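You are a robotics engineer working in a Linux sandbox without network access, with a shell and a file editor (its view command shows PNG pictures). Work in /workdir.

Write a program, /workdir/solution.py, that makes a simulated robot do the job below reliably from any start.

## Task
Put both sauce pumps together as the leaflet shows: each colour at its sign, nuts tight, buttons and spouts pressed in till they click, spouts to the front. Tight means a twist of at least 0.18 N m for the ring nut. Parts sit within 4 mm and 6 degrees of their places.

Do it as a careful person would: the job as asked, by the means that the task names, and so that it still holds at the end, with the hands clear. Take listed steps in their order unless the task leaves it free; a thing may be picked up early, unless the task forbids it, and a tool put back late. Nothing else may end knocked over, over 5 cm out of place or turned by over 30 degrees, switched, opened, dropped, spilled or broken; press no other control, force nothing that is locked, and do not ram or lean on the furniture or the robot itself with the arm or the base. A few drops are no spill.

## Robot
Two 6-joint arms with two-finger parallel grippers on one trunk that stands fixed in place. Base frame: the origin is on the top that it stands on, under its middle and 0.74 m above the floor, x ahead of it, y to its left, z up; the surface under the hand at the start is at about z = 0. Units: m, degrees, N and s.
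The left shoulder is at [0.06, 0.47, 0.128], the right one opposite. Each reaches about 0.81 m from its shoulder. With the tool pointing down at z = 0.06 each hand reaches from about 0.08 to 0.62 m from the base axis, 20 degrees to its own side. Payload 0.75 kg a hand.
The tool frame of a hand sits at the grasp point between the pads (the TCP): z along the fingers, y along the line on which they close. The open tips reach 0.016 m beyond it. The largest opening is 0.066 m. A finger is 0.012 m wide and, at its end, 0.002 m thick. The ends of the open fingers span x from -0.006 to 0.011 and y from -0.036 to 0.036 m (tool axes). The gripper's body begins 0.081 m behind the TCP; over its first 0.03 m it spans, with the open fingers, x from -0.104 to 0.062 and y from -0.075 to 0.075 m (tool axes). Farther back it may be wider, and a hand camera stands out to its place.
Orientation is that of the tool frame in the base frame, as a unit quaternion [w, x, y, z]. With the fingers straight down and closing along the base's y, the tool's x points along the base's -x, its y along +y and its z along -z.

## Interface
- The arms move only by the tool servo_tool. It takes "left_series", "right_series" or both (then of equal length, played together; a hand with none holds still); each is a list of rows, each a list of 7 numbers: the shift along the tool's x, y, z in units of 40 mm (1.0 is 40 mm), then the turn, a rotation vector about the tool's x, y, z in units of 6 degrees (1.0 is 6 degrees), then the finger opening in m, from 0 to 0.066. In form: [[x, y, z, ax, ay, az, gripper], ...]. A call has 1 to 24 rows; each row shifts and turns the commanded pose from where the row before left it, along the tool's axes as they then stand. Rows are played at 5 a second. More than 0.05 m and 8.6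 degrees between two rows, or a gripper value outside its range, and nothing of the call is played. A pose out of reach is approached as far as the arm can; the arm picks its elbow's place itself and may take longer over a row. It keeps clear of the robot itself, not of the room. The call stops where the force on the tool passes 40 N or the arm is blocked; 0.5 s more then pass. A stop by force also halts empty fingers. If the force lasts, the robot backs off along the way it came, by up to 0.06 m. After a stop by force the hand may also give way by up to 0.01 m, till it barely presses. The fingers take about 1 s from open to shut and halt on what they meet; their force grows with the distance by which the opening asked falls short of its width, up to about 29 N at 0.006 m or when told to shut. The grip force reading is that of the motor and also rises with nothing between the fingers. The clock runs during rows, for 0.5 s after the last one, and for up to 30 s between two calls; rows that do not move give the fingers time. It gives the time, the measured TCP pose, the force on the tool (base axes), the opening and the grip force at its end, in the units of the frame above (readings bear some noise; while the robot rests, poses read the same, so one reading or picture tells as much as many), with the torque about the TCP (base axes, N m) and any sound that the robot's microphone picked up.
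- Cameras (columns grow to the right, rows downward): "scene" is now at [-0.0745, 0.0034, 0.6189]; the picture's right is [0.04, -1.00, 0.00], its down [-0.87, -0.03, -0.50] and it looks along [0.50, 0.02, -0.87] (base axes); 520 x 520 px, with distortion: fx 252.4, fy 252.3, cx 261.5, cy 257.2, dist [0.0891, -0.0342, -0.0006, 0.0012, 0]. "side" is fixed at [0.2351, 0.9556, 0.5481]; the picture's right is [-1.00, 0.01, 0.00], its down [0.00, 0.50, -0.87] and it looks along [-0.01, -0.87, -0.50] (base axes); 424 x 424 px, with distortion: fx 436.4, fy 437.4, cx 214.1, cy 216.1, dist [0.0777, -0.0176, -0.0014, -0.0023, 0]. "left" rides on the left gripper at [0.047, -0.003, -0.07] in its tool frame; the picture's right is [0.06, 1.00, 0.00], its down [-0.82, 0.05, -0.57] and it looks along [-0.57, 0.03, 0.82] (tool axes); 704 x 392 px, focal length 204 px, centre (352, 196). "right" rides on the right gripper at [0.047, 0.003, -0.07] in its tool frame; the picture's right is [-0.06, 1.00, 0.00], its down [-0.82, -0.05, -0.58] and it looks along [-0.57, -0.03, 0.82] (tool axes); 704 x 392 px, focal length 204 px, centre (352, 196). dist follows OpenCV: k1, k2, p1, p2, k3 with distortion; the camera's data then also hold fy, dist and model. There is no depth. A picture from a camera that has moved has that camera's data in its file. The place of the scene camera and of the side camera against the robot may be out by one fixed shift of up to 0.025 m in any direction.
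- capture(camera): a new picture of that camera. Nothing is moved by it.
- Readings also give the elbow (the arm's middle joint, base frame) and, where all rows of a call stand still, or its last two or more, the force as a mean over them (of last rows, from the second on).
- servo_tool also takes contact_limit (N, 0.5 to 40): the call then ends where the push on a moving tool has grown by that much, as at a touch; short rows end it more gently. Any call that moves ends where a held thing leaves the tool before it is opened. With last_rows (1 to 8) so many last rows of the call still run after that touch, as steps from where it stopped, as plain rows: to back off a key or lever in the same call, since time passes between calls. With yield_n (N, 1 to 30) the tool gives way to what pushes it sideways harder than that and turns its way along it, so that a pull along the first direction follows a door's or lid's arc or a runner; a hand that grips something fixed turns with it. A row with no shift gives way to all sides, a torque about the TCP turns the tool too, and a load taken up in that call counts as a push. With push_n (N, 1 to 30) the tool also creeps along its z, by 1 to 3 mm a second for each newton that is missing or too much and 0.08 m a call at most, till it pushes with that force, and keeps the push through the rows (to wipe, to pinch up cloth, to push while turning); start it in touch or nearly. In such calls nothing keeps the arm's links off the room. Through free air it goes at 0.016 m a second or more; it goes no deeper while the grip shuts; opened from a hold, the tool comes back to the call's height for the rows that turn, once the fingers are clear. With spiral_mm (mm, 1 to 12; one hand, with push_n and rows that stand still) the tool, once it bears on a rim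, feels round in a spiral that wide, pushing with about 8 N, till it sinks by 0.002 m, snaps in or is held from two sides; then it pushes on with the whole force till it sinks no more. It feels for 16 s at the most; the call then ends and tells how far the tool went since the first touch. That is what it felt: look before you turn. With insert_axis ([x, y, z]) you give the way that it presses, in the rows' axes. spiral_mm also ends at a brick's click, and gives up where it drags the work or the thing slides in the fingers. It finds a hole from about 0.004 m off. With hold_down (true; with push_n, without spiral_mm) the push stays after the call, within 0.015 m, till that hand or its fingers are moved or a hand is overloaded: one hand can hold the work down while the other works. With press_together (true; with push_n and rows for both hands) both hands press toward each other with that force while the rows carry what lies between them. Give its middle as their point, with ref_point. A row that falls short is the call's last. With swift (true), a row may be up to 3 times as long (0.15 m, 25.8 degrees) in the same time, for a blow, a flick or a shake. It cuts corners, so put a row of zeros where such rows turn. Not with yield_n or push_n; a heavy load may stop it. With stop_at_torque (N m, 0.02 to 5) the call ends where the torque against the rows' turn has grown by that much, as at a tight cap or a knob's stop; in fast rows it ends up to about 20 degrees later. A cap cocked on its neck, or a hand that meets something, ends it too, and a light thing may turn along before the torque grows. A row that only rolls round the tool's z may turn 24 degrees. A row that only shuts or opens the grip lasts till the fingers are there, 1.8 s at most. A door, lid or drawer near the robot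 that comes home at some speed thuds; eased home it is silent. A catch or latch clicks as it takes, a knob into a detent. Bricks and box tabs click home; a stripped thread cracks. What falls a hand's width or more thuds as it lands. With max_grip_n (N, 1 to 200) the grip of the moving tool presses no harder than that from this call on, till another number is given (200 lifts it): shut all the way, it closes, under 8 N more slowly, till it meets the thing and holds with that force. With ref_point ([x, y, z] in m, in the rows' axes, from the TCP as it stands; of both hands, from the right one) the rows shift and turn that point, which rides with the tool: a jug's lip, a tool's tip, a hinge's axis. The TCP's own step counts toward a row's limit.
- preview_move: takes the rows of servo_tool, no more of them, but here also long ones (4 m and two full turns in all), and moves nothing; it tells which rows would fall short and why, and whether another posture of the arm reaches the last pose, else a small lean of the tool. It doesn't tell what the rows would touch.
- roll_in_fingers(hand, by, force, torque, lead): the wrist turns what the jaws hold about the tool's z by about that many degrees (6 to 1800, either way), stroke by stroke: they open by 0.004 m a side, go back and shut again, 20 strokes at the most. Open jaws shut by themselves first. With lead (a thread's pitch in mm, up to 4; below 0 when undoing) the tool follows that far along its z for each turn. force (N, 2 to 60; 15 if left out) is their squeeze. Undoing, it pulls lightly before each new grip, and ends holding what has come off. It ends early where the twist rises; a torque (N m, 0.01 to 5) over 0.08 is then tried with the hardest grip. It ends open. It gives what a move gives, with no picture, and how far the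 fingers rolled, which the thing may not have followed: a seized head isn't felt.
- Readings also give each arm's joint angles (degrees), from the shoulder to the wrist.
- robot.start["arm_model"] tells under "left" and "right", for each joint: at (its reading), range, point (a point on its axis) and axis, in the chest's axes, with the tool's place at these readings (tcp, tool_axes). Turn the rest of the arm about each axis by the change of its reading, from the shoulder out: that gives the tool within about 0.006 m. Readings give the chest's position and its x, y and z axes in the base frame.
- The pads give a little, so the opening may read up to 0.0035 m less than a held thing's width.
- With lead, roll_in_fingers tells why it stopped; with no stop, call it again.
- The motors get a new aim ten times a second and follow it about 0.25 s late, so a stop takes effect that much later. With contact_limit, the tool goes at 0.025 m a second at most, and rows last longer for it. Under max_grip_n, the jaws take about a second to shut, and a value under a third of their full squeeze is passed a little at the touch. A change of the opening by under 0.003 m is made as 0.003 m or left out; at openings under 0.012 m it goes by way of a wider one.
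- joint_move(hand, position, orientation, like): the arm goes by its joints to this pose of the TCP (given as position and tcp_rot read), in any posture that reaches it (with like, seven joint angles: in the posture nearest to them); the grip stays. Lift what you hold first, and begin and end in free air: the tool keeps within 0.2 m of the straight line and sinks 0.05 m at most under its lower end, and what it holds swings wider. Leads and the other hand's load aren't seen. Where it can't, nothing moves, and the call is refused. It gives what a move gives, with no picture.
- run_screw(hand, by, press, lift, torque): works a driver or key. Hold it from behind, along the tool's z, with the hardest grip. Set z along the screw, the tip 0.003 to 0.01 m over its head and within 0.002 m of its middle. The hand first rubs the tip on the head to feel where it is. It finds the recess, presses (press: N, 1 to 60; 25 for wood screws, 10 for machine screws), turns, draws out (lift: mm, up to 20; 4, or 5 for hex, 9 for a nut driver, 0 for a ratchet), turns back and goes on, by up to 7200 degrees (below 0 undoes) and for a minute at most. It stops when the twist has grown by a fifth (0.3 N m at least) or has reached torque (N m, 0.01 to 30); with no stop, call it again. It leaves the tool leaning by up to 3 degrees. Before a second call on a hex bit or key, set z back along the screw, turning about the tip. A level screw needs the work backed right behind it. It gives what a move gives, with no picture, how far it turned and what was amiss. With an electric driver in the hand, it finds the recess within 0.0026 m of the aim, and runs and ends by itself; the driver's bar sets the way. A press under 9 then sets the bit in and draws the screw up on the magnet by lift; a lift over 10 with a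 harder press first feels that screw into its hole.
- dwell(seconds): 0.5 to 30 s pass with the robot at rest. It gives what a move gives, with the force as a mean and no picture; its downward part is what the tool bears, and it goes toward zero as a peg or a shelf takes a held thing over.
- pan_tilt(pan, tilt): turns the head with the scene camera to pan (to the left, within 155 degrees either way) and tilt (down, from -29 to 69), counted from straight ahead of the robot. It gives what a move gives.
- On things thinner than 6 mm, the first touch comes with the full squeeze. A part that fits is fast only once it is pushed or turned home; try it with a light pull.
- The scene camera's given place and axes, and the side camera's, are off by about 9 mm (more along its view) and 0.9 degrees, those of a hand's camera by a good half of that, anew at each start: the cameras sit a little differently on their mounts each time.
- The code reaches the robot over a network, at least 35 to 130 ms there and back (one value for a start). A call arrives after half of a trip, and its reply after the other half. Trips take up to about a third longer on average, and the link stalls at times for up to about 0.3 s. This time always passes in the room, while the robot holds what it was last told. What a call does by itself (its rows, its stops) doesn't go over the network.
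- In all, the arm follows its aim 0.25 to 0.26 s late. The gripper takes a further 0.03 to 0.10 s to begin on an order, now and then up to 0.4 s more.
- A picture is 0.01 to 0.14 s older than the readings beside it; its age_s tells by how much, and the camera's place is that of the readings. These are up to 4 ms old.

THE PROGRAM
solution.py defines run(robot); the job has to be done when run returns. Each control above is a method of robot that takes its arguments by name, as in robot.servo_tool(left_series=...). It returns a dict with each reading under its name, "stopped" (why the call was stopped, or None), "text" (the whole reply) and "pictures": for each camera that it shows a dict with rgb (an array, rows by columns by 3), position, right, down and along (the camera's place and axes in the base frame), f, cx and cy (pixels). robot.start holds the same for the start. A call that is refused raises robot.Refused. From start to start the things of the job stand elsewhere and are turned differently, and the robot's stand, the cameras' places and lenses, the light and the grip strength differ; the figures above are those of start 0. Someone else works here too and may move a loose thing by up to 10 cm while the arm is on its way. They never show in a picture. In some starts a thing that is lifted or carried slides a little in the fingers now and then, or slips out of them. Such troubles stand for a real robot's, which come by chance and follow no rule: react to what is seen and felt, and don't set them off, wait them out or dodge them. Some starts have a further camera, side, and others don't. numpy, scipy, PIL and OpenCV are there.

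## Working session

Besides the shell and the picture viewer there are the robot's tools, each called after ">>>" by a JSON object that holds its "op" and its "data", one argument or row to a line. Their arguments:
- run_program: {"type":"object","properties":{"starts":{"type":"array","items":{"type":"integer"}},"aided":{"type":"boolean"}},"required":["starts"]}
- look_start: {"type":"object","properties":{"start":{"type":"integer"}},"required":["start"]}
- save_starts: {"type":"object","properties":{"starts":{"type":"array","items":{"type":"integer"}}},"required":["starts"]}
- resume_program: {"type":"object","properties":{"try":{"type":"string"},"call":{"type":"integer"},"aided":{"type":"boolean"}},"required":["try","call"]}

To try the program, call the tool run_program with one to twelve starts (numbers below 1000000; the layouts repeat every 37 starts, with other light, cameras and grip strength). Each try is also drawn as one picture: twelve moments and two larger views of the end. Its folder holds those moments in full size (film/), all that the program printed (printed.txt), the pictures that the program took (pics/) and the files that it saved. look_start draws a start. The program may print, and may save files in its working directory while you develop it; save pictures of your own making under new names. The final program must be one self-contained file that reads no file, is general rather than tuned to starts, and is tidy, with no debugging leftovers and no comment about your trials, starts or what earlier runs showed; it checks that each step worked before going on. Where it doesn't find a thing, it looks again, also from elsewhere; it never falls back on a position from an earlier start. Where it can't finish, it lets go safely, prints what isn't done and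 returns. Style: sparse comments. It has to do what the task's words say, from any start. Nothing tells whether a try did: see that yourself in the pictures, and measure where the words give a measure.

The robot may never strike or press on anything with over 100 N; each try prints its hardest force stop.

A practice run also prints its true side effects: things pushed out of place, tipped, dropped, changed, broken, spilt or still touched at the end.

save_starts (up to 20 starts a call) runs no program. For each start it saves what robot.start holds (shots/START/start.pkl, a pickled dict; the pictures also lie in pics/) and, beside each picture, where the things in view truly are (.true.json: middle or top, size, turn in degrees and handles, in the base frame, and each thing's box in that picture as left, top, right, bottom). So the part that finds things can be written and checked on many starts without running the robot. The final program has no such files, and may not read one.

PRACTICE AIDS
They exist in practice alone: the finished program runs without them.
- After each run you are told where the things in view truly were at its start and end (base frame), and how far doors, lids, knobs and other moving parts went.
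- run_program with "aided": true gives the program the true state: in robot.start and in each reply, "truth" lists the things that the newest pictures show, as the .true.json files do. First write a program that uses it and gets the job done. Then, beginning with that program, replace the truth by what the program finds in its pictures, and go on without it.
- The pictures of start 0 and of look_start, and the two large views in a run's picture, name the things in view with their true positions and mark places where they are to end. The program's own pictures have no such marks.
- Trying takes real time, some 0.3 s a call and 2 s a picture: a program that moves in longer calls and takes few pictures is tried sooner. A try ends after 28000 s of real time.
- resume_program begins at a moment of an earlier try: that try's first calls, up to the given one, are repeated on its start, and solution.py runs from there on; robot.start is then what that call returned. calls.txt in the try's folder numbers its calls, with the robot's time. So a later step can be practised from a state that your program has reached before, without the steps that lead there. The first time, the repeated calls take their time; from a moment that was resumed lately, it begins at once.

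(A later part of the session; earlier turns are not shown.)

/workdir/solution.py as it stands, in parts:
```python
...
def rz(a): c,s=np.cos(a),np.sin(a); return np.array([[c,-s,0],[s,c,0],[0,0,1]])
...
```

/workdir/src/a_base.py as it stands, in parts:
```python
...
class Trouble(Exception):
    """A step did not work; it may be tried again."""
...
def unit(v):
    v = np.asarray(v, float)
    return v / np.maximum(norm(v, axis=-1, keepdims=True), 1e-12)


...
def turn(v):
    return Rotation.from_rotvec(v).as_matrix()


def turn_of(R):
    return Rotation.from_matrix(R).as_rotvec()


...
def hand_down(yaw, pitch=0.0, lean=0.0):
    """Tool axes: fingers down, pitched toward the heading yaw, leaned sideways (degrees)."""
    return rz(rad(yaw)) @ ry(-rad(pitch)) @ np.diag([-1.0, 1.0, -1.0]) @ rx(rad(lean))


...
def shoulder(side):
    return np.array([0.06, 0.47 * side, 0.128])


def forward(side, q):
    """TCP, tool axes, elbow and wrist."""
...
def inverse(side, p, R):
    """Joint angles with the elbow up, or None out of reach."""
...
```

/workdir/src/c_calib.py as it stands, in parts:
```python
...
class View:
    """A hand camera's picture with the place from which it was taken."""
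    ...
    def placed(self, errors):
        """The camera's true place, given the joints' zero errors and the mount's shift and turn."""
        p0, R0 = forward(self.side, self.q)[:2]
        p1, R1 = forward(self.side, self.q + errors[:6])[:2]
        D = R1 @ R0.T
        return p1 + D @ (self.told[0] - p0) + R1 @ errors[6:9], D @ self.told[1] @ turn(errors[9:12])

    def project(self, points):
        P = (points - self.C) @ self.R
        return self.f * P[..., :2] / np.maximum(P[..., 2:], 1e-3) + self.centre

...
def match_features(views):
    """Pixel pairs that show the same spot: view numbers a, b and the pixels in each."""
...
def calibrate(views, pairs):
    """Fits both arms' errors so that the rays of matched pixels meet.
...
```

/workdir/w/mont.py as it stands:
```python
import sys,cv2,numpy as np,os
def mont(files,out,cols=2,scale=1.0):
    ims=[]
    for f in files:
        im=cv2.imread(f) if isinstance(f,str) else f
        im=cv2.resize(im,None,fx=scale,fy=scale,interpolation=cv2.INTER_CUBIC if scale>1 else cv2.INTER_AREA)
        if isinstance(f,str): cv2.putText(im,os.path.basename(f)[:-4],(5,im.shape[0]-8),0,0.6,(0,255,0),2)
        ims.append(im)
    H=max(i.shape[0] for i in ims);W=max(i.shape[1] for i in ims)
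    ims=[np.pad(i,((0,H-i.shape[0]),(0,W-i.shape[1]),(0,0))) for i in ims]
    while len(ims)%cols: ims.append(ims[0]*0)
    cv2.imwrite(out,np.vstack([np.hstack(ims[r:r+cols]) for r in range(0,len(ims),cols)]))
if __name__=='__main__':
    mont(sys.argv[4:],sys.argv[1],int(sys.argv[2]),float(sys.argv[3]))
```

```bash
cd /workdir; cat > src/d_arm.py <<'E'
# ---------------------------------------------------------------- arms

FRICTION_LAG = rad([0.15, 0.95, 0.55, 0.2, 0.3, 0.2])


class Arm:
    """One arm, moved in true coordinates; the joints' sag and friction are allowed for."""

    def __init__(self, rig, name):
        self.rig, self.name, self.side = rig, name, SIDE[name]
        self.errors = np.zeros(12)
        self.trim = np.zeros((2, 6))
        self.opening = OPEN
        self.aim = None

    def reading(self, key):
        return np.array(self.rig.reply[f'{self.name}_{key}'], float)

    def told_pose(self):
        return self.reading('position'), Rotation.from_quat(np.roll(self.reading('tcp_rot'), -1)).as_matrix()

    def told_joints(self):
        """The joint readings, sharpened by the finer reading of the TCP."""
        q = rad(self.reading('joint angles')[[0, 1, 3, 4, 5, 6]])
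        (p, R), (p0, R0) = self.told_pose(), forward(self.side, q)[:2]
        J = self.jacobian(q)
        A = np.vstack([J[:3] * 8, J[3:], np.eye(6)])
        return q + np.linalg.lstsq(A, np.r_[(p - p0) * 8, turn_of(R @ R0.T), np.zeros(6)], rcond=None)[0]

    def jacobian(self, q):
        p0, R0 = forward(self.side, q)[:2]
        moved = [forward(self.side, q + d)[:2] for d in 1e-6 * np.eye(6)]
        return np.array([np.r_[p - p0, turn_of(R @ R0.T)] for p, R in moved]).T / 1e-6

    @property
    def q(self):
        return self.told_joints() + self.errors[:6]

    @property
    def pose(self):
        return forward(self.side, self.q)[:2]

    @property
    def width(self):
        return float(self.reading('grip_width'))

    def sag(self, q):
        upper, fore, hand = np.sin([q[1] + 0.196, q[1] + q[2], q[1] + q[2] + q[4]])
        return rad([0, 1.05 * upper + 0.76 * fore + 0.3 * hand, 0.42 * fore + 0.3 * hand, 0, 0, 0])

    def command(self, q, way):
        """What the motors have to be told to bring the joints to q, moving the given ways."""
        trim = self.trim.mean(0) + way * (self.trim[1] - self.trim[0]) / 2
        return q - self.errors[:6] - self.sag(q) + way * FRICTION_LAG + trim

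    def anchor(self):
        """Makes the commanded pose known. For free air only."""
        q = self.command(self.q, 0)
        self.aim = forward(self.side, q)[:2]
        self.rig.call('joint_move', hand=self.name, position=self.aim[0].tolist(),
                      orientation=np.roll(Rotation.from_matrix(self.aim[1]).as_quat(), 1).tolist(),
                      like=np.insert(deg(q), 2, 0).tolist())

    def rows(self, commands):
        rows = []
        for q in commands:
            (p0, R0), (p1, R1) = self.aim, forward(self.side, q)[:2]
            w = turn_of(R0.T @ R1)
            n = int(max(norm(p1 - p0) / 0.048, norm(w) / rad(8.4))) + 1
            for k in range(n):
                shift = (R0 @ turn(w * k / n)).T @ (p1 - p0) / n
                rows.append([*(shift / 0.04).tolist(), *(deg(w) / n / 6).tolist(), float(self.opening)])
            self.aim = p1, R1
        return rows

    def play(self, commands, **options):
        rows = self.rows(commands)
        for i in range(0, len(rows), 24):
            stopped = self.rig.call('servo_tool', **{self.name + '_series': rows[i:i + 24]}, **options)['stopped']
            if stopped:
                self.aim = self.told_pose()
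                return stopped
        return None

    def follow(self, path, **options):
        """Moves through joint positions, one a row, and comes to rest with the joints unloaded."""
        path = np.array(path)
        steps = np.diff(np.vstack([self.q, path]), axis=0)
        way, ways = np.zeros(6), []
        for step in steps:
            way = np.where(np.abs(step) > rad(0.03), np.sign(step), way)
            ways.append(way)
        commands = [self.command(q, w) for q, w in zip(path, ways)]
        stopped = self.play(commands + [commands[-1]] * 2 + [self.command(path[-1], 0)], **options)
        if stopped:
            return stopped
        miss = np.clip(path[-1] - self.q, -rad(0.6), rad(0.6))
        for k, sign in enumerate((-1, 1)):
            self.trim[k] += miss * np.where(way == sign, 0.7, 0.3) * (np.abs(steps[-4:].sum(0)) > rad(0.3))
        self.trim = np.clip(self.trim, -rad(1.2), rad(1.2))
        return None

    def sweep(self, q, speed=0.04):
        """A straight path through joint space, easing in and out."""
        q0 = self.q
        ends = [forward(self.side, q0 + (q - q0) * s)[:2] for s in np.linspace(0, 1, 6)]
        rows = sum(max(norm(b[0] - a[0]) / speed, norm(turn_of(a[1].T @ b[1])) / (speed * 3.3))
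                   for a, b in zip(ends, ends[1:]))
        return [q0 + (q - q0) * s for s in eased(rows)]

    def line(self, p, R, speed=0.01):
        p0, R0 = self.pose
        w = turn_of(R @ R0.T)
        path = [inverse(self.side, p0 + (p - p0) * s, turn(w * s) @ R0)
                for s in eased(max(norm(p - p0) / speed, norm(w) / (speed * 4)))]
        if any(q is None for q in path):
            raise Trouble('out of reach')
        return path

    def look(self):
        picture = self.rig.call('capture', camera=self.name)['pictures'][self.name]
        view = View(picture, self.side, self.told_joints(), self.width)
        view.C, view.R = view.placed(self.errors)
        return view


def eased(rows):
    """Shares of a way for about so many rows, with shorter ones at both ends."""
    steps = np.r_[0.5, np.ones(int(np.ceil(max(rows - 1.3, 0)))), 0.5, 0.3] if rows > 1 else np.ones(1)
    return np.cumsum(steps) / steps.sum()


class Rig:
    def __init__(self, robot):
        self.robot, self.reply = robot, robot.start
        self.arms = [Arm(self, name) for name in SIDE]
        self.sounds = ''

    def call(self, tool, **arguments):
        reply = getattr(self.robot, tool)(**arguments)
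        if 'clock' in reply:
            self.reply = reply
        return reply


# x, y, z of the TCP, then yaw, pitch and lean of the left hand; the right one mirrors them.
SURVEY = [(0.30, 0.20, 0.30, -10, 15, 0), (0.37, 0.12, 0.25, -50, 10, 12), (0.25, 0.07, 0.25, -25, 10, -12),
          (0.13, 0.13, 0.25, -85, -5, 0), (0.12, 0.22, 0.22, -10, 5, 20), (0.25, 0.19, 0.21, -70, 38, 15),
          (0.30, 0.25, 0.26, -115, 0, -10), (0.28, 0.30, 0.21, -50, -15, 0), (0.39, 0.27, 0.23, 15, -5, -18),
          (0.33, 0.33, 0.22, -25, 35, -20), (0.41, 0.42, 0.24, -20, 0, 15), (0.38, 0.53, 0.24, 35, 0, 0),
          (0.32, 0.36, 0.27, 75, -5, 10), (0.19, 0.34, 0.23, 25, 0, -10), (0.27, 0.47, 0.25, 0, -12, 0)]
REST = rad([0, -30, 110, 0, 100, 0])


def survey_joints(side):
    return [inverse(side, np.array([x, side * y, z]), hand_down(side * yaw, pitch, side * lean))
            for x, y, z, yaw, pitch, lean in SURVEY]


E
cat > w/dev.py <<'E'
# ---- development harness
import pickle as _pk, time as _tm, traceback as _tb
np.set_printoptions(precision=2,suppress=True,linewidth=200)
DEV={'calls':[],'views':[],'notes':[]}
_logf=open('dbg.txt','w')
def dbg(*a):
    print(f"[{len(DEV['calls'])}]",*a,file=_logf,flush=True)
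_call0=Rig.call
def _call(self,tool,**k):
    r=_call0(self,tool,**k)
    DEV['calls'].append((tool,k,{a:b for a,b in r.items() if a not in('pictures','text')}))
    if r.get('stopped'): dbg('  STOP',tool,r['stopped'][:150])
    ex={a:b for a,b in r.items() if a not in self.robot.start and a not in('taken',) and 'joints allow' not in a}
    if ex: dbg('  EXTRA',ex)
    return r
Rig.call=_call
_look0=Arm.look
def _look(self,*a,**k):
    v=_look0(self,*a,**k);v.n=len(DEV['views']);v.call=len(DEV['calls']);v.truth=DEV['calls'][-1][2].get('truth');DEV['views'].append(v)
    return v
Arm.look=_look
def dev_save():
    DEV['views']=[{a:b for a,b in v.__dict__.items() if a in('side','q','opening','f','centre','size','told','C','R','n','call','truth','tag','hand')} for v in DEV['views']]
    _pk.dump(DEV,open('log.pkl','wb'))
E
cat > w/off.py <<'E'
# offline helpers: exec(open('w/off.py').read())
import glob,os,pickle,time,json,sys
for _f in sorted(glob.glob('/workdir/src/*.py')): exec(compile(open(_f).read(),_f,'exec'))
np.set_printoptions(precision=2,suppress=True,linewidth=200)
sys.path.insert(0,'/workdir/w')
from mont import mont
def load(run,lazy=False):
    if not os.path.isdir(run): run=sorted(glob.glob('/workdir/runs/'+run))[-1]
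    D=pickle.load(open(run+'/log.pkl','rb'))
    files=[f for f in glob.glob(run+'/pics/*.png') if not os.path.basename(f).startswith('000_') and ('left' in f[-10:] or 'right' in f[-10:])]
    files.sort(key=lambda f:int(os.path.basename(f).split('_')[0]))
    files=files[len(files)-len(D['views']):]
    V=[]
    for f,d in zip(files,D['views']):
        v=View.__new__(View);v.__dict__.update(d);v.file=f
        if not lazy: v.rgb=cv2.imread(f)[:,:,::-1].copy()
        V.append(v)
    D['run']=run
    return D,V
def draw(v,pts,s=1,im=None,col=(0,255,0),line=False):
    if im is None: im=cv2.resize(v.rgb[:,:,::-1],None,fx=s,fy=s,interpolation=cv2.INTER_CUBIC)
    uv=(v.project(np.asarray(pts).reshape(-1,3))+0.5)*s-0.5
    for u in uv:
        if abs(u).max()<1e4: cv2.circle(im,(int(u[0]*8),int(u[1]*8)),6,col,-1,cv2.LINE_AA,3)
    return im
def truth0(s): 
    T={}
    for c in('scene','left','right','side'):
        for t in json.load(open(f'/workdir/shots/{s%37}/pics/000_{c}.true.json'))['things']: T[(t['name'],tuple(t['centre']))]=t
    return list(T.values())
E
cat > w/build.sh <<'E'
#!/bin/bash
# build.sh exp.py -> dev solution
cd /workdir; cat src/*.py w/dev.py $1 > solution.py
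cat >> solution.py <<'X'
def run(robot):
    try: main(robot)
    except Exception:
        dbg(_tb.format_exc());print(_tb.format_exc()[-1200:])
    finally: dev_save()
X
python3 -m py_compile solution.py
E
chmod +x w/build.sh
cat > w/e_geo.py <<'E'
_m=np.full((392,704),255,np.uint8)
cv2.fillPoly(_m,[np.array([[0,195],[280,135],[310,180],[225,392],[0,392]]),np.array([[704,195],[425,135],[395,180],[480,392],[704,392]])],0)
View.free_mask=lambda s,k:_m
def go(a,p,R,speed=0.04):
    q=inverse(a.side,np.array(p,float),R)
    if q is None or (q<JOINT_LOW).any() or (q>JOINT_HIGH).any(): dbg('unreach',p);return False
    a.follow(a.sweep(q,speed));dbg(a.name,(a.pose[0]-p)*1000,deg(a.q-q),deg(a.trim).ravel());return True
def main(robot):
    rig=Rig(robot);L,Rr=rig.arms
    for a in rig.arms: a.anchor();a.follow(a.sweep(REST))
    views=[]
    for a in rig.arms:
        for q in survey_joints(a.side):
            a.follow(a.sweep(q));dbg(a.name,deg(a.q-q),deg(a.trim).ravel());views.append(a.look())
        a.follow(a.sweep(REST))
    E,X=calibrate(views,match_features(views));DEV['E']=E;DEV['X']=X
    for a in rig.arms: a.errors=E[a.side];dbg(deg(a.errors[:6]),a.errors[6:9]*1000,deg(a.errors[9:]))
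    T={(t['name'],1 if t['centre'][1]>0 else -1):t for t in robot.start['truth']}
    st=[t for t in robot.start['truth'] if t['name']=='sauce stand'][0]
    c=np.array(st['centre']);ax=rz(rad(st['yaw']))[:,0]
    def orbit(a,t,name,specs):
        for yaw,pitch,d,zmin in specs:
            head=deg(np.arctan2(*(t-shoulder(a.side))[1::-1]))
            R=hand_down(head+yaw,pitch)
            p=t-R@unit([-0.12,0,1])*d-R@[0.047,0,-0.07]
            p[2]=max(p[2],zmin)
            if go(a,p,R): a.look().tag=name
    for a in rig.arms:
        go(a,[0.25,a.side*0.2,0.25],hand_down(-60*a.side))
        for k in (-1,1):
            orbit(a,np.r_[c[:2]+ax[:2]*0.06*k,0.135],'stand',[(0,0,0.125,0.17),(40,15,0.125,0.17),(-40,15,0.125,.17),(0,35,0.125,.17)])
        go(a,[0.25,a.side*0.2,0.25],hand_down(-60*a.side))
        for (n,s),t in T.items():
            if s==a.side and 'tray' not in n and 'stand' not in n:
                orbit(a,np.array(t['centre']),n,[(0,0,0.15,0.125),(50,10,0.15,0.125),(-50,15,0.15,0.125),(0,35,0.19,0.125)])
        a.follow(a.sweep(REST))
    if go(Rr,[0.22,-0.10,0.30],hand_down(68,88)):
        for yaw in range(-170,121,29):
            go(L,[0.29,0.08,0.25],hand_down(yaw));v=Rr.look();v.tag='grip';v.hand=L.pose
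        go(Rr,[0.22,-0.10,0.41],hand_down(68,88))
        for yaw in range(120,-171,-29):
            go(L,[0.29,0.08,0.25],hand_down(yaw));v=Rr.look();v.tag='grip';v.hand=L.pose
    for a in rig.arms:
        a.follow(a.sweep(REST))
    for a in rig.arms:
        go(a,[0.33,a.side*0.2,0.36],hand_down(0,50))
        for w in (0.066,0.05,0.035,0.02,0.008,0.066):
            a.opening=w;a.play([a.command(a.q,0)]*5);a.look().tag='finger'
        a.follow(a.sweep(REST))
E
python3 -c "
exec(open('w/off.py').read())
for q in survey_joints(1): print(deg(q),(q>JOINT_LOW).all() and (q<JOINT_HIGH).all())
print(forward(1,REST)[0])
"; w/build.sh w/e_geo.py
```

```text
[ 54.08  -5.88  84.25 -10.37  90.72  42.96] True
[42.89 15.99 65.88 13.14 89.71 -7.26] True
[ 71.49  18.21  62.57 -15.73 100.83  44.79] True
[78.68  1.1  84.65 -0.56 99.22 -6.38] True
[ 72.78 -32.63 123.72   5.14  68.94  60.89] True
[ 37.27 -19.35 122.59  39.32  58.33 -53.66] True
[ 44.55 -12.43  98.03  -3.34  84.97 -70.43] True
[ 39.62  -5.56 101.17  -2.71  99.14 -10.47] True
[ 35.2   16.81  69.11  -8.26 110.92  47.6 ] True
[ 47.46 -27.12 126.39 -36.69  60.88  41.46] True
[  0.22   1.58  87.13  14.18  96.28 -18.84] True
[-10.62  -6.41  95.06  -0.    91.34  24.38] True
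[ 20.09 -20.98 103.97   4.03  86.59  95.65] True
[ 48.14 -27.   116.15  -2.94 100.42  72.85] True
[ -0.   -20.26 107.32  -0.   104.94  -0.  ] True
[0.26 0.47 0.27]
```

>>> {"op": "run_program", "data": {
  "starts": [0,28],
  "aided": true
}}

```text
start 0: the program ran to its end; ended at 409 s after 242 calls; force stops 0; side effects: none; picture: runs/007_start0/film.png
truly, at the start (base frame, m): sauce stand middle [0.199, -0.001, 0.071], turned -10.0 degrees; pump barrel middle [0.353, 0.351, 0.054], turned -167.0 degrees; valve ball middle [0.29, 0.438, 0.016], turned 134.0 degrees; pump spring middle [0.388, 0.295, 0.033], turned -150.0 degrees; red plunger middle [0.304, -0.298, 0.04], turned 33.0 degrees; pump barrel middle [0.429, -0.121, 0.046], turned 80.0 degrees; valve ball middle [0.423, -0.391, 0.008], turned -89.0 degrees; pump spring middle [0.194, -0.383, 0.033], turned 155.0 degrees; yellow plunger middle [0.289, 0.318, 0.04], turned 16.0 degrees; ring nut middle [0.237, 0.408, 0.022], turned -93.0 degrees; red pump button middle [0.232, 0.331, 0.022], turned -93.0 degrees; spout middle [0.322, 0.24, 0.044], turned -93.0 degrees; ring nut middle [0.225, -0.205, 0.022], turned -87.0 degrees; yellow pump button middle [0.242, -0.267, 0.022], turned 76.0 degrees; spout middle [0.328, -0.362, 0.044], turned -87.0 degrees; grey parts tray middle [0.287, 0.33, 0.015], turned -93.0 degrees
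truly, at the end (base frame, m): sauce stand middle [0.199, -0.001, 0.071], turned -10.0 degrees; pump barrel middle [0.353, 0.351, 0.054], turned -167.0 degrees; valve ball middle [0.29, 0.438, 0.016], turned 134.0 degrees; pump spring middle [0.388, 0.295, 0.033], turned -150.0 degrees; red plunger middle [0.304, -0.298, 0.04], turned 33.0 degrees; pump barrel middle [0.429, -0.121, 0.046], turned 80.0 degrees; valve ball middle [0.423, -0.391, 0.008], turned -89.0 degrees; pump spring middle [0.194, -0.383, 0.033], turned 155.0 degrees; yellow plunger middle [0.289, 0.318, 0.04], turned 16.0 degrees; ring nut middle [0.237, 0.408, 0.022], turned -93.0 degrees; red pump button middle [0.232, 0.331, 0.022], turned -93.0 degrees; spout middle [0.322, 0.24, 0.044], turned -93.0 degrees; ring nut middle [0.225, -0.205, 0.022], turned -87.0 degrees; yellow pump button middle [0.242, -0.267, 0.022], turned 76.0 degrees; spout middle [0.328, -0.362, 0.044], turned -87.0 degrees; grey parts tray middle [0.287, 0.33, 0.015], turned -93.0 degrees

start 28: the program ran to its end; ended at 410 s after 244 calls; force stops 0; side effects: none; picture: runs/007_start28/film.png
truly, at the start (base frame, m): sauce stand middle [0.243, -0.015, 0.071], turned 146.0 degrees; pump barrel middle [0.363, 0.276, 0.054], turned -2.0 degrees; valve ball middle [0.205, 0.217, 0.008], turned 21.0 degrees; pump spring middle [0.205, 0.333, 0.025], turned -142.0 degrees; red plunger middle [0.405, -0.504, 0.01], turned 3.0 degrees; pump barrel middle [0.408, -0.267, 0.054], turned 117.0 degrees; valve ball middle [0.078, -0.27, 0.008], turned -82.0 degrees; pump spring middle [0.349, -0.23, 0.033], turned -77.0 degrees; yellow plunger middle [0.252, 0.168, 0.04], turned -66.0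 degrees; ring nut middle [0.285, 0.335, 0.022], turned -90.0 degrees; red pump button middle [0.27, 0.253, 0.022], turned 124.0 degrees; spout middle [0.379, 0.172, 0.044], turned -90.0 degrees; ring nut middle [0.285, -0.235, 0.022], turned -90.0 degrees; yellow pump button middle [0.285, -0.327, 0.022], turned -174.0 degrees; spout middle [0.38, -0.398, 0.044], turned -90.0 degrees; grey parts tray middle [0.34, 0.26, 0.015], turned -90.0 degrees
truly, at the end (base frame, m): sauce stand middle [0.243, -0.015, 0.071], turned 146.0 degrees; pump barrel middle [0.363, 0.276, 0.054], turned -2.0 degrees; valve ball middle [0.205, 0.217, 0.008], turned 21.0 degrees; pump spring middle [0.205, 0.333, 0.025], turned -142.0 degrees; red plunger middle [0.405, -0.504, 0.01], turned 3.0 degrees; pump barrel middle [0.408, -0.267, 0.054], turned 117.0 degrees; valve ball middle [0.078, -0.27, 0.008], turned -82.0 degrees; pump spring middle [0.349, -0.23, 0.033], turned -77.0 degrees; yellow plunger middle [0.252, 0.168, 0.04], turned -66.0 degrees; ring nut middle [0.285, 0.335, 0.022], turned -90.0 degrees; red pump button middle [0.27, 0.253, 0.022], turned 124.0 degrees; spout middle [0.379, 0.172, 0.044], turned -90.0 degrees; ring nut middle [0.285, -0.235, 0.022], turned -90.0 degrees; yellow pump button middle [0.285, -0.327, 0.022], turned -174.0 degrees; spout middle [0.38, -0.398, 0.044], turned -90.0 degrees; purple parts tray middle [0.34, -0.31, 0.015], turned -90.0 degrees
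```

```bash
cd /workdir; ls runs; cut -c1-200 runs/007_start0/dbg.txt | sed -n '1,16p;31,60p'; grep -c unreach runs/007*/dbg.txt; grep STOP runs/007*/dbg.txt
```

```text
002_start1
004_start0
005_start0
005_start1
006_start0
007_start0
007_start28
[5] left [ 0.29  0.15 -0.19 -0.01  0.23  0.18] [-0.07  0.08  0.14  0.01 -0.07 -0.01 -0.2  -0.05  0.07  0.   -0.03 -0.1 ]
[7] left [-0.15 -0.37  0.2  -0.1  -0.05 -0.02] [ 0.04  0.19 -0.    0.03 -0.03  0.01 -0.15  0.21  0.01  0.07 -0.01 -0.1 ]
[9] left [-0.27  0.08 -0.09  0.22  0.08 -0.07] [ 0.12  0.17  0.06 -0.12 -0.06  0.03  0.04  0.16  0.04  0.   -0.07 -0.05]
[11] left [ 0.08  0.1   0.25  0.04 -0.23  0.05] [ 0.1   0.1  -0.01 -0.13  0.1  -0.01 -0.02  0.12 -0.13 -0.03 -0.   -0.06]
[13] left [ 0.08 -0.21 -0.31 -0.25  0.15 -0.18] [ 0.04  0.24  0.08 -0.06 -0.    0.05 -0.04  0.19  0.09  0.15 -0.05  0.06]
[15] left [-0.05  0.44 -0.23 -0.2   0.11  0.17] [ 0.08  0.11  0.08  0.   -0.08 -0.07 -0.03 -0.12  0.09  0.29 -0.08  0.01]
[17] left [ 0.01  0.13 -0.26  0.07  0.21 -0.12] [ 0.08  0.07  0.26 -0.05 -0.14  0.02 -0.03 -0.21  0.17  0.27 -0.23  0.05]
[19] left [ 0.15 -0.    0.06  0.2   0.05  0.17] [-0.03  0.07  0.25 -0.05 -0.16 -0.04 -0.08 -0.21  0.12  0.27 -0.26 -0.07]
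[21] left [-0.11 -0.24  0.09  0.18 -0.02  0.13] [ 0.05  0.15  0.18 -0.17 -0.15 -0.07 -0.05 -0.04  0.1   0.22 -0.24 -0.16]
[23] left [ 0.06  0.03 -0.09  0.05 -0.08 -0.06] [ 0.03  0.12  0.21 -0.21 -0.1  -0.03 -0.09 -0.05  0.16  0.2  -0.22 -0.14]
[25] left [ 0.08 -0.2   0.13 -0.06 -0.07  0.23] [-0.03  0.19  0.12 -0.19 -0.07 -0.19 -0.11  0.09  0.12  0.24 -0.17 -0.21]
[27] left [-0.1   0.25 -0.06 -0.19  0.05 -0.24] [ 0.04  0.01  0.14 -0.05 -0.11 -0.12 -0.08  0.02  0.16  0.3  -0.19 -0.05]
[29] left [ 0.03 -0.26  0.2   0.07 -0.22 -0.1 ] [ 0.03  0.2   0.08 -0.08  0.05 -0.09 -0.1   0.1   0.03  0.25 -0.12  0.02]
[31] left [-0.05 -0.14  0.01  0.14 -0.08  0.08] [ 0.05  0.3   0.07 -0.18  0.07 -0.15 -0.07  0.14  0.02  0.21 -0.06 -0.  ]
[33] left [ 0.03  0.24 -0.06  0.03  0.09 -0.25] [ 0.03  0.23  0.11 -0.19  0.05  0.03 -0.07 -0.03  0.03  0.18 -0.12  0.07]
[36] right [ 0.22  0.37 -0.42  0.07  0.02 -0.01] [ 0.04  0.1   0.32 -0.05 -0.04  0.12 -0.11 -0.16  0.18 -0.02 -0.02  0.06]
[66] [ 1.46  0.33  0.23 -4.44  0.57  0.09] [ 3.48 -2.    1.85] [-0.09  0.3   0.22]
[66] [ 0.26  0.64 -0.49 -0.94  1.56  2.09] [-6.45  1.69 11.25] [-0.24  0.02  0.03]
[67] left [ 0.89 -0.37 -0.05] [-0.13  0.19 -0.2   0.06  0.06 -0.1 ] [ 0.07  0.23  0.28 -0.21  0.02  0.09  0.01 -0.13  0.16  0.14 -0.13  0.1 ]
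[68] left [-0.36  1.73  2.65] [ 0.01 -0.4   0.16 -0.01  0.24  0.21] [ 0.06  0.35  0.17 -0.21 -0.05  0.03  0.01  0.15  0.11  0.14 -0.3  -0.04]
[70] left [ 0.81 -0.68 -5.59] [-0.04  0.69 -0.03 -0.12  0.03  0.21] [ 0.07 -0.07  0.17 -0.12 -0.07 -0.03  0.03 -0.03  0.13  0.18 -0.31 -0.19]
[72] left [-0.39 -0.63 -0.45] [ 0.02  0.08 -0.01  0.11 -0.12  0.05] [ 0.06 -0.07  0.17 -0.15 -0.07 -0.06  0.02 -0.03  0.13  0.1  -0.31 -0.2 ]
[74] left [ 0.5  -0.22  1.03] [ 0.01 -0.   -0.19 -0.23  0.16 -0.11] [ 0.06 -0.07  0.23  0.01 -0.18 -0.03  0.02 -0.03  0.26  0.17 -0.36 -0.13]
[75] unreach [ 0.27 -0.04  0.19]
[76] left [0.23 0.09 3.31] [ 0.03 -0.22 -0.22 -0.15  0.11 -0.  ] [ 0.04 -0.    0.38  0.11 -0.21 -0.03  0.01  0.12  0.32  0.22 -0.44 -0.12]
[78] left [-0.21 -0.78  2.69] [ 0.11 -0.24 -0.07 -0.15 -0.22  0.22] [-0.04 -0.    0.38  0.16 -0.21 -0.19 -0.02  0.12  0.32  0.32 -0.44 -0.19]
[80] left [-0.33 -1.33 -0.47] [ 0.04  0.16 -0.08  0.2  -0.21  0.  ] [-0.05 -0.11  0.41  0.02 -0.06 -0.19 -0.05  0.07  0.38  0.26 -0.37 -0.19]
[82] left [-0.34  1.13 -1.46] [-0.   -0.28  0.59 -0.1  -0.4  -0.05] [-0.05  0.08  0.23  0.02  0.06 -0.15 -0.05  0.16 -0.04  0.26 -0.1  -0.18]
[83] left [ 0.43 -0.24 -0.19] [-0.02  0.22 -0.23  0.05  0.2  -0.04] [-0.04  0.02  0.3   0.02 -0.09 -0.14 -0.04  0.    0.12  0.26 -0.16 -0.15]
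[85] left [-0.11 -0.42  0.49] [ 0.18 -0.1   0.03 -0.19 -0.05  0.21] [-0.09  0.09  0.29  0.15 -0.05 -0.2  -0.17  0.03  0.1   0.32 -0.14 -0.3 ]
[87] left [-0.41 -0.19  0.98] [ 0.1  -0.28  0.1  -0.07 -0.09 -0.12] [-0.16  0.28  0.26  0.17  0.01 -0.12 -0.2   0.12  0.03  0.37 -0.12 -0.26]
[89] left [ 0.26 -0.23  2.05] [ 0.   -0.2  -0.19  0.05  0.11  0.1 ] [-0.16  0.42  0.31  0.14 -0.07 -0.15 -0.2   0.18  0.16  0.35 -0.15 -0.33]
[91] left [-1.78 -0.44 -1.5 ] [-0.03  0.11  0.21  0.25  0.17 -0.33] [-0.14  0.39  0.17  0.14 -0.12 -0.15 -0.19  0.1   0.1   0.35 -0.26 -0.33]
[93] left [-0.41 -0.81  0.37] [ 0.17  0.04 -0.13  0.07  0.28  0.  ] [-0.19  0.36  0.21  0.09 -0.31 -0.15 -0.31  0.09  0.19  0.33 -0.35 -0.33]
[95] left [-0.08 -0.13  0.55] [ 0.05 -0.26  0.11 -0.01 -0.15  0.26] [-0.23  0.54  0.17  0.09 -0.21 -0.34 -0.32  0.17  0.11  0.34 -0.3  -0.41]
[97] left [ 0.4  -0.27  1.94] [ 0.39 -0.06 -0.31 -0.41  0.23  0.57] [-0.34  0.58  0.27  0.37 -0.37 -0.51 -0.6   0.18  0.33  0.46 -0.37 -0.81]
[99] left [-0.34  0.99 -0.5 ] [-0.33 -0.09  0.23  0.47 -0.1  -0.29] [-0.25  0.61  0.11  0.37 -0.34 -0.51 -0.37  0.25  0.26  0.46 -0.3  -0.81]
[101] left [ 0.32  0.65 -4.4 ] [-0.19  0.57  0.11  0.16 -0.2  -0.52] [-0.19  0.21  0.07  0.26 -0.2  -0.35 -0.24  0.07  0.18  0.41 -0.24 -0.45]
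[103] left [ 0.48  0.22 -0.69] [-0.06  0.1   0.02  0.01 -0.12 -0.11] [-0.15  0.14  0.07  0.26 -0.12 -0.27 -0.22  0.04  0.17  0.4  -0.2  -0.42]
[105] left [0.42 0.09 1.82] [ 0.02 -0.14 -0.23 -0.2   0.27  0.11] [-0.15  0.23  0.14  0.4  -0.31 -0.31 -0.23  0.08  0.34  0.46 -0.29 -0.5 ]
[107] left [-0.09 -0.55 -0.28] [-0.23  0.12 -0.08  0.53  0.05 -0.27] [-0.09  0.2   0.19  0.4  -0.32 -0.31 -0.07 -0.    0.36  0.46 -0.32 -0.5 ]
[109] left [-0.75 -1.37 -0.83] [ 0.07  0.12  0.02  0.38 -0.1  -0.38] [-0.11  0.11  0.19  0.13 -0.25 -0.19 -0.12 -0.04  0.35  0.35 -0.29 -0.24]
[111] left [-0.36 -0.59  0.06] [ 0.15 -0.12  0.12  0.01 -0.19  0.39] [-0.21  0.2   0.15  0.13 -0.12 -0.47 -0.17 -0.    0.27  0.34 -0.23 -0.35]
[113] left [0.19 0.09 1.06] [ 0.29 -0.1  -0.12 -0.55  0.11  0.56] [-0.3   0.27  0.19  0.52 -0.2  -0.64 -0.37  0.03  0.35  0.51 -0.27 -0.75]
[115] left [-0.12 -1.09  0.05] [-0.09  0.12 -0.11  0.43  0.09 -0.51] [-0.24  0.23  0.26  0.52 -0.22 -0.64 -0.34 -0.06  0.38  0.51 -0.33 -0.75]
[117] left [-1.94 -0.79 -0.59] [ 0.09 -0.34  0.3   0.39 -0.01 -0.32] [-0.26  0.47  0.17  0.25 -0.22 -0.54 -0.4   0.04  0.18  0.39 -0.32 -0.52]
runs/007_start0/dbg.txt:3
runs/007_start28/dbg.txt:2
runs/007_start0/dbg.txt:[186]   STOP servo_tool stopped in row 17 (right hand): the arm was blocked (upper arm on something outside); the commanded pose is now the measured one
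runs/007_start0/dbg.txt:[202]   STOP servo_tool stopped in row 8 (right hand): the arm was blocked (upper arm on something outside); the commanded pose is now the measured one
runs/007_start28/dbg.txt:[180]   STOP servo_tool stopped in row 5 (right hand): the arm was blocked (upper arm on something outside); the commanded pose is now the measured one
```

```bash
cd /workdir; ls; ls src w runs; wc -l src/*.py w/*.py
```

```text
__pycache__
pics
runs
shots
solution.py
src
start0
w
runs:
002_start1
004_start0
005_start0
005_start1
006_start0
007_start0
007_start28

src:
a_base.py
c_calib.py
d_arm.py

w:
a.png
b.png
ba.py
build.sh
c.png
dev.py
e_geo.py
fit1.py
kin.py
mont.py
o0.txt
o1.txt
off.py
ov.py
ov0.png
ov1.png
ov2.png
ov3.png
t_cal.py
tab.py
  105 src/a_base.py
  104 src/c_calib.py
  159 src/d_arm.py
  103 w/ba.py
   24 w/dev.py
   49 w/e_geo.py
   48 w/fit1.py
   43 w/kin.py
   14 w/mont.py
   30 w/off.py
   12 w/ov.py
   24 w/t_cal.py
   10 w/tab.py
  725 total
```

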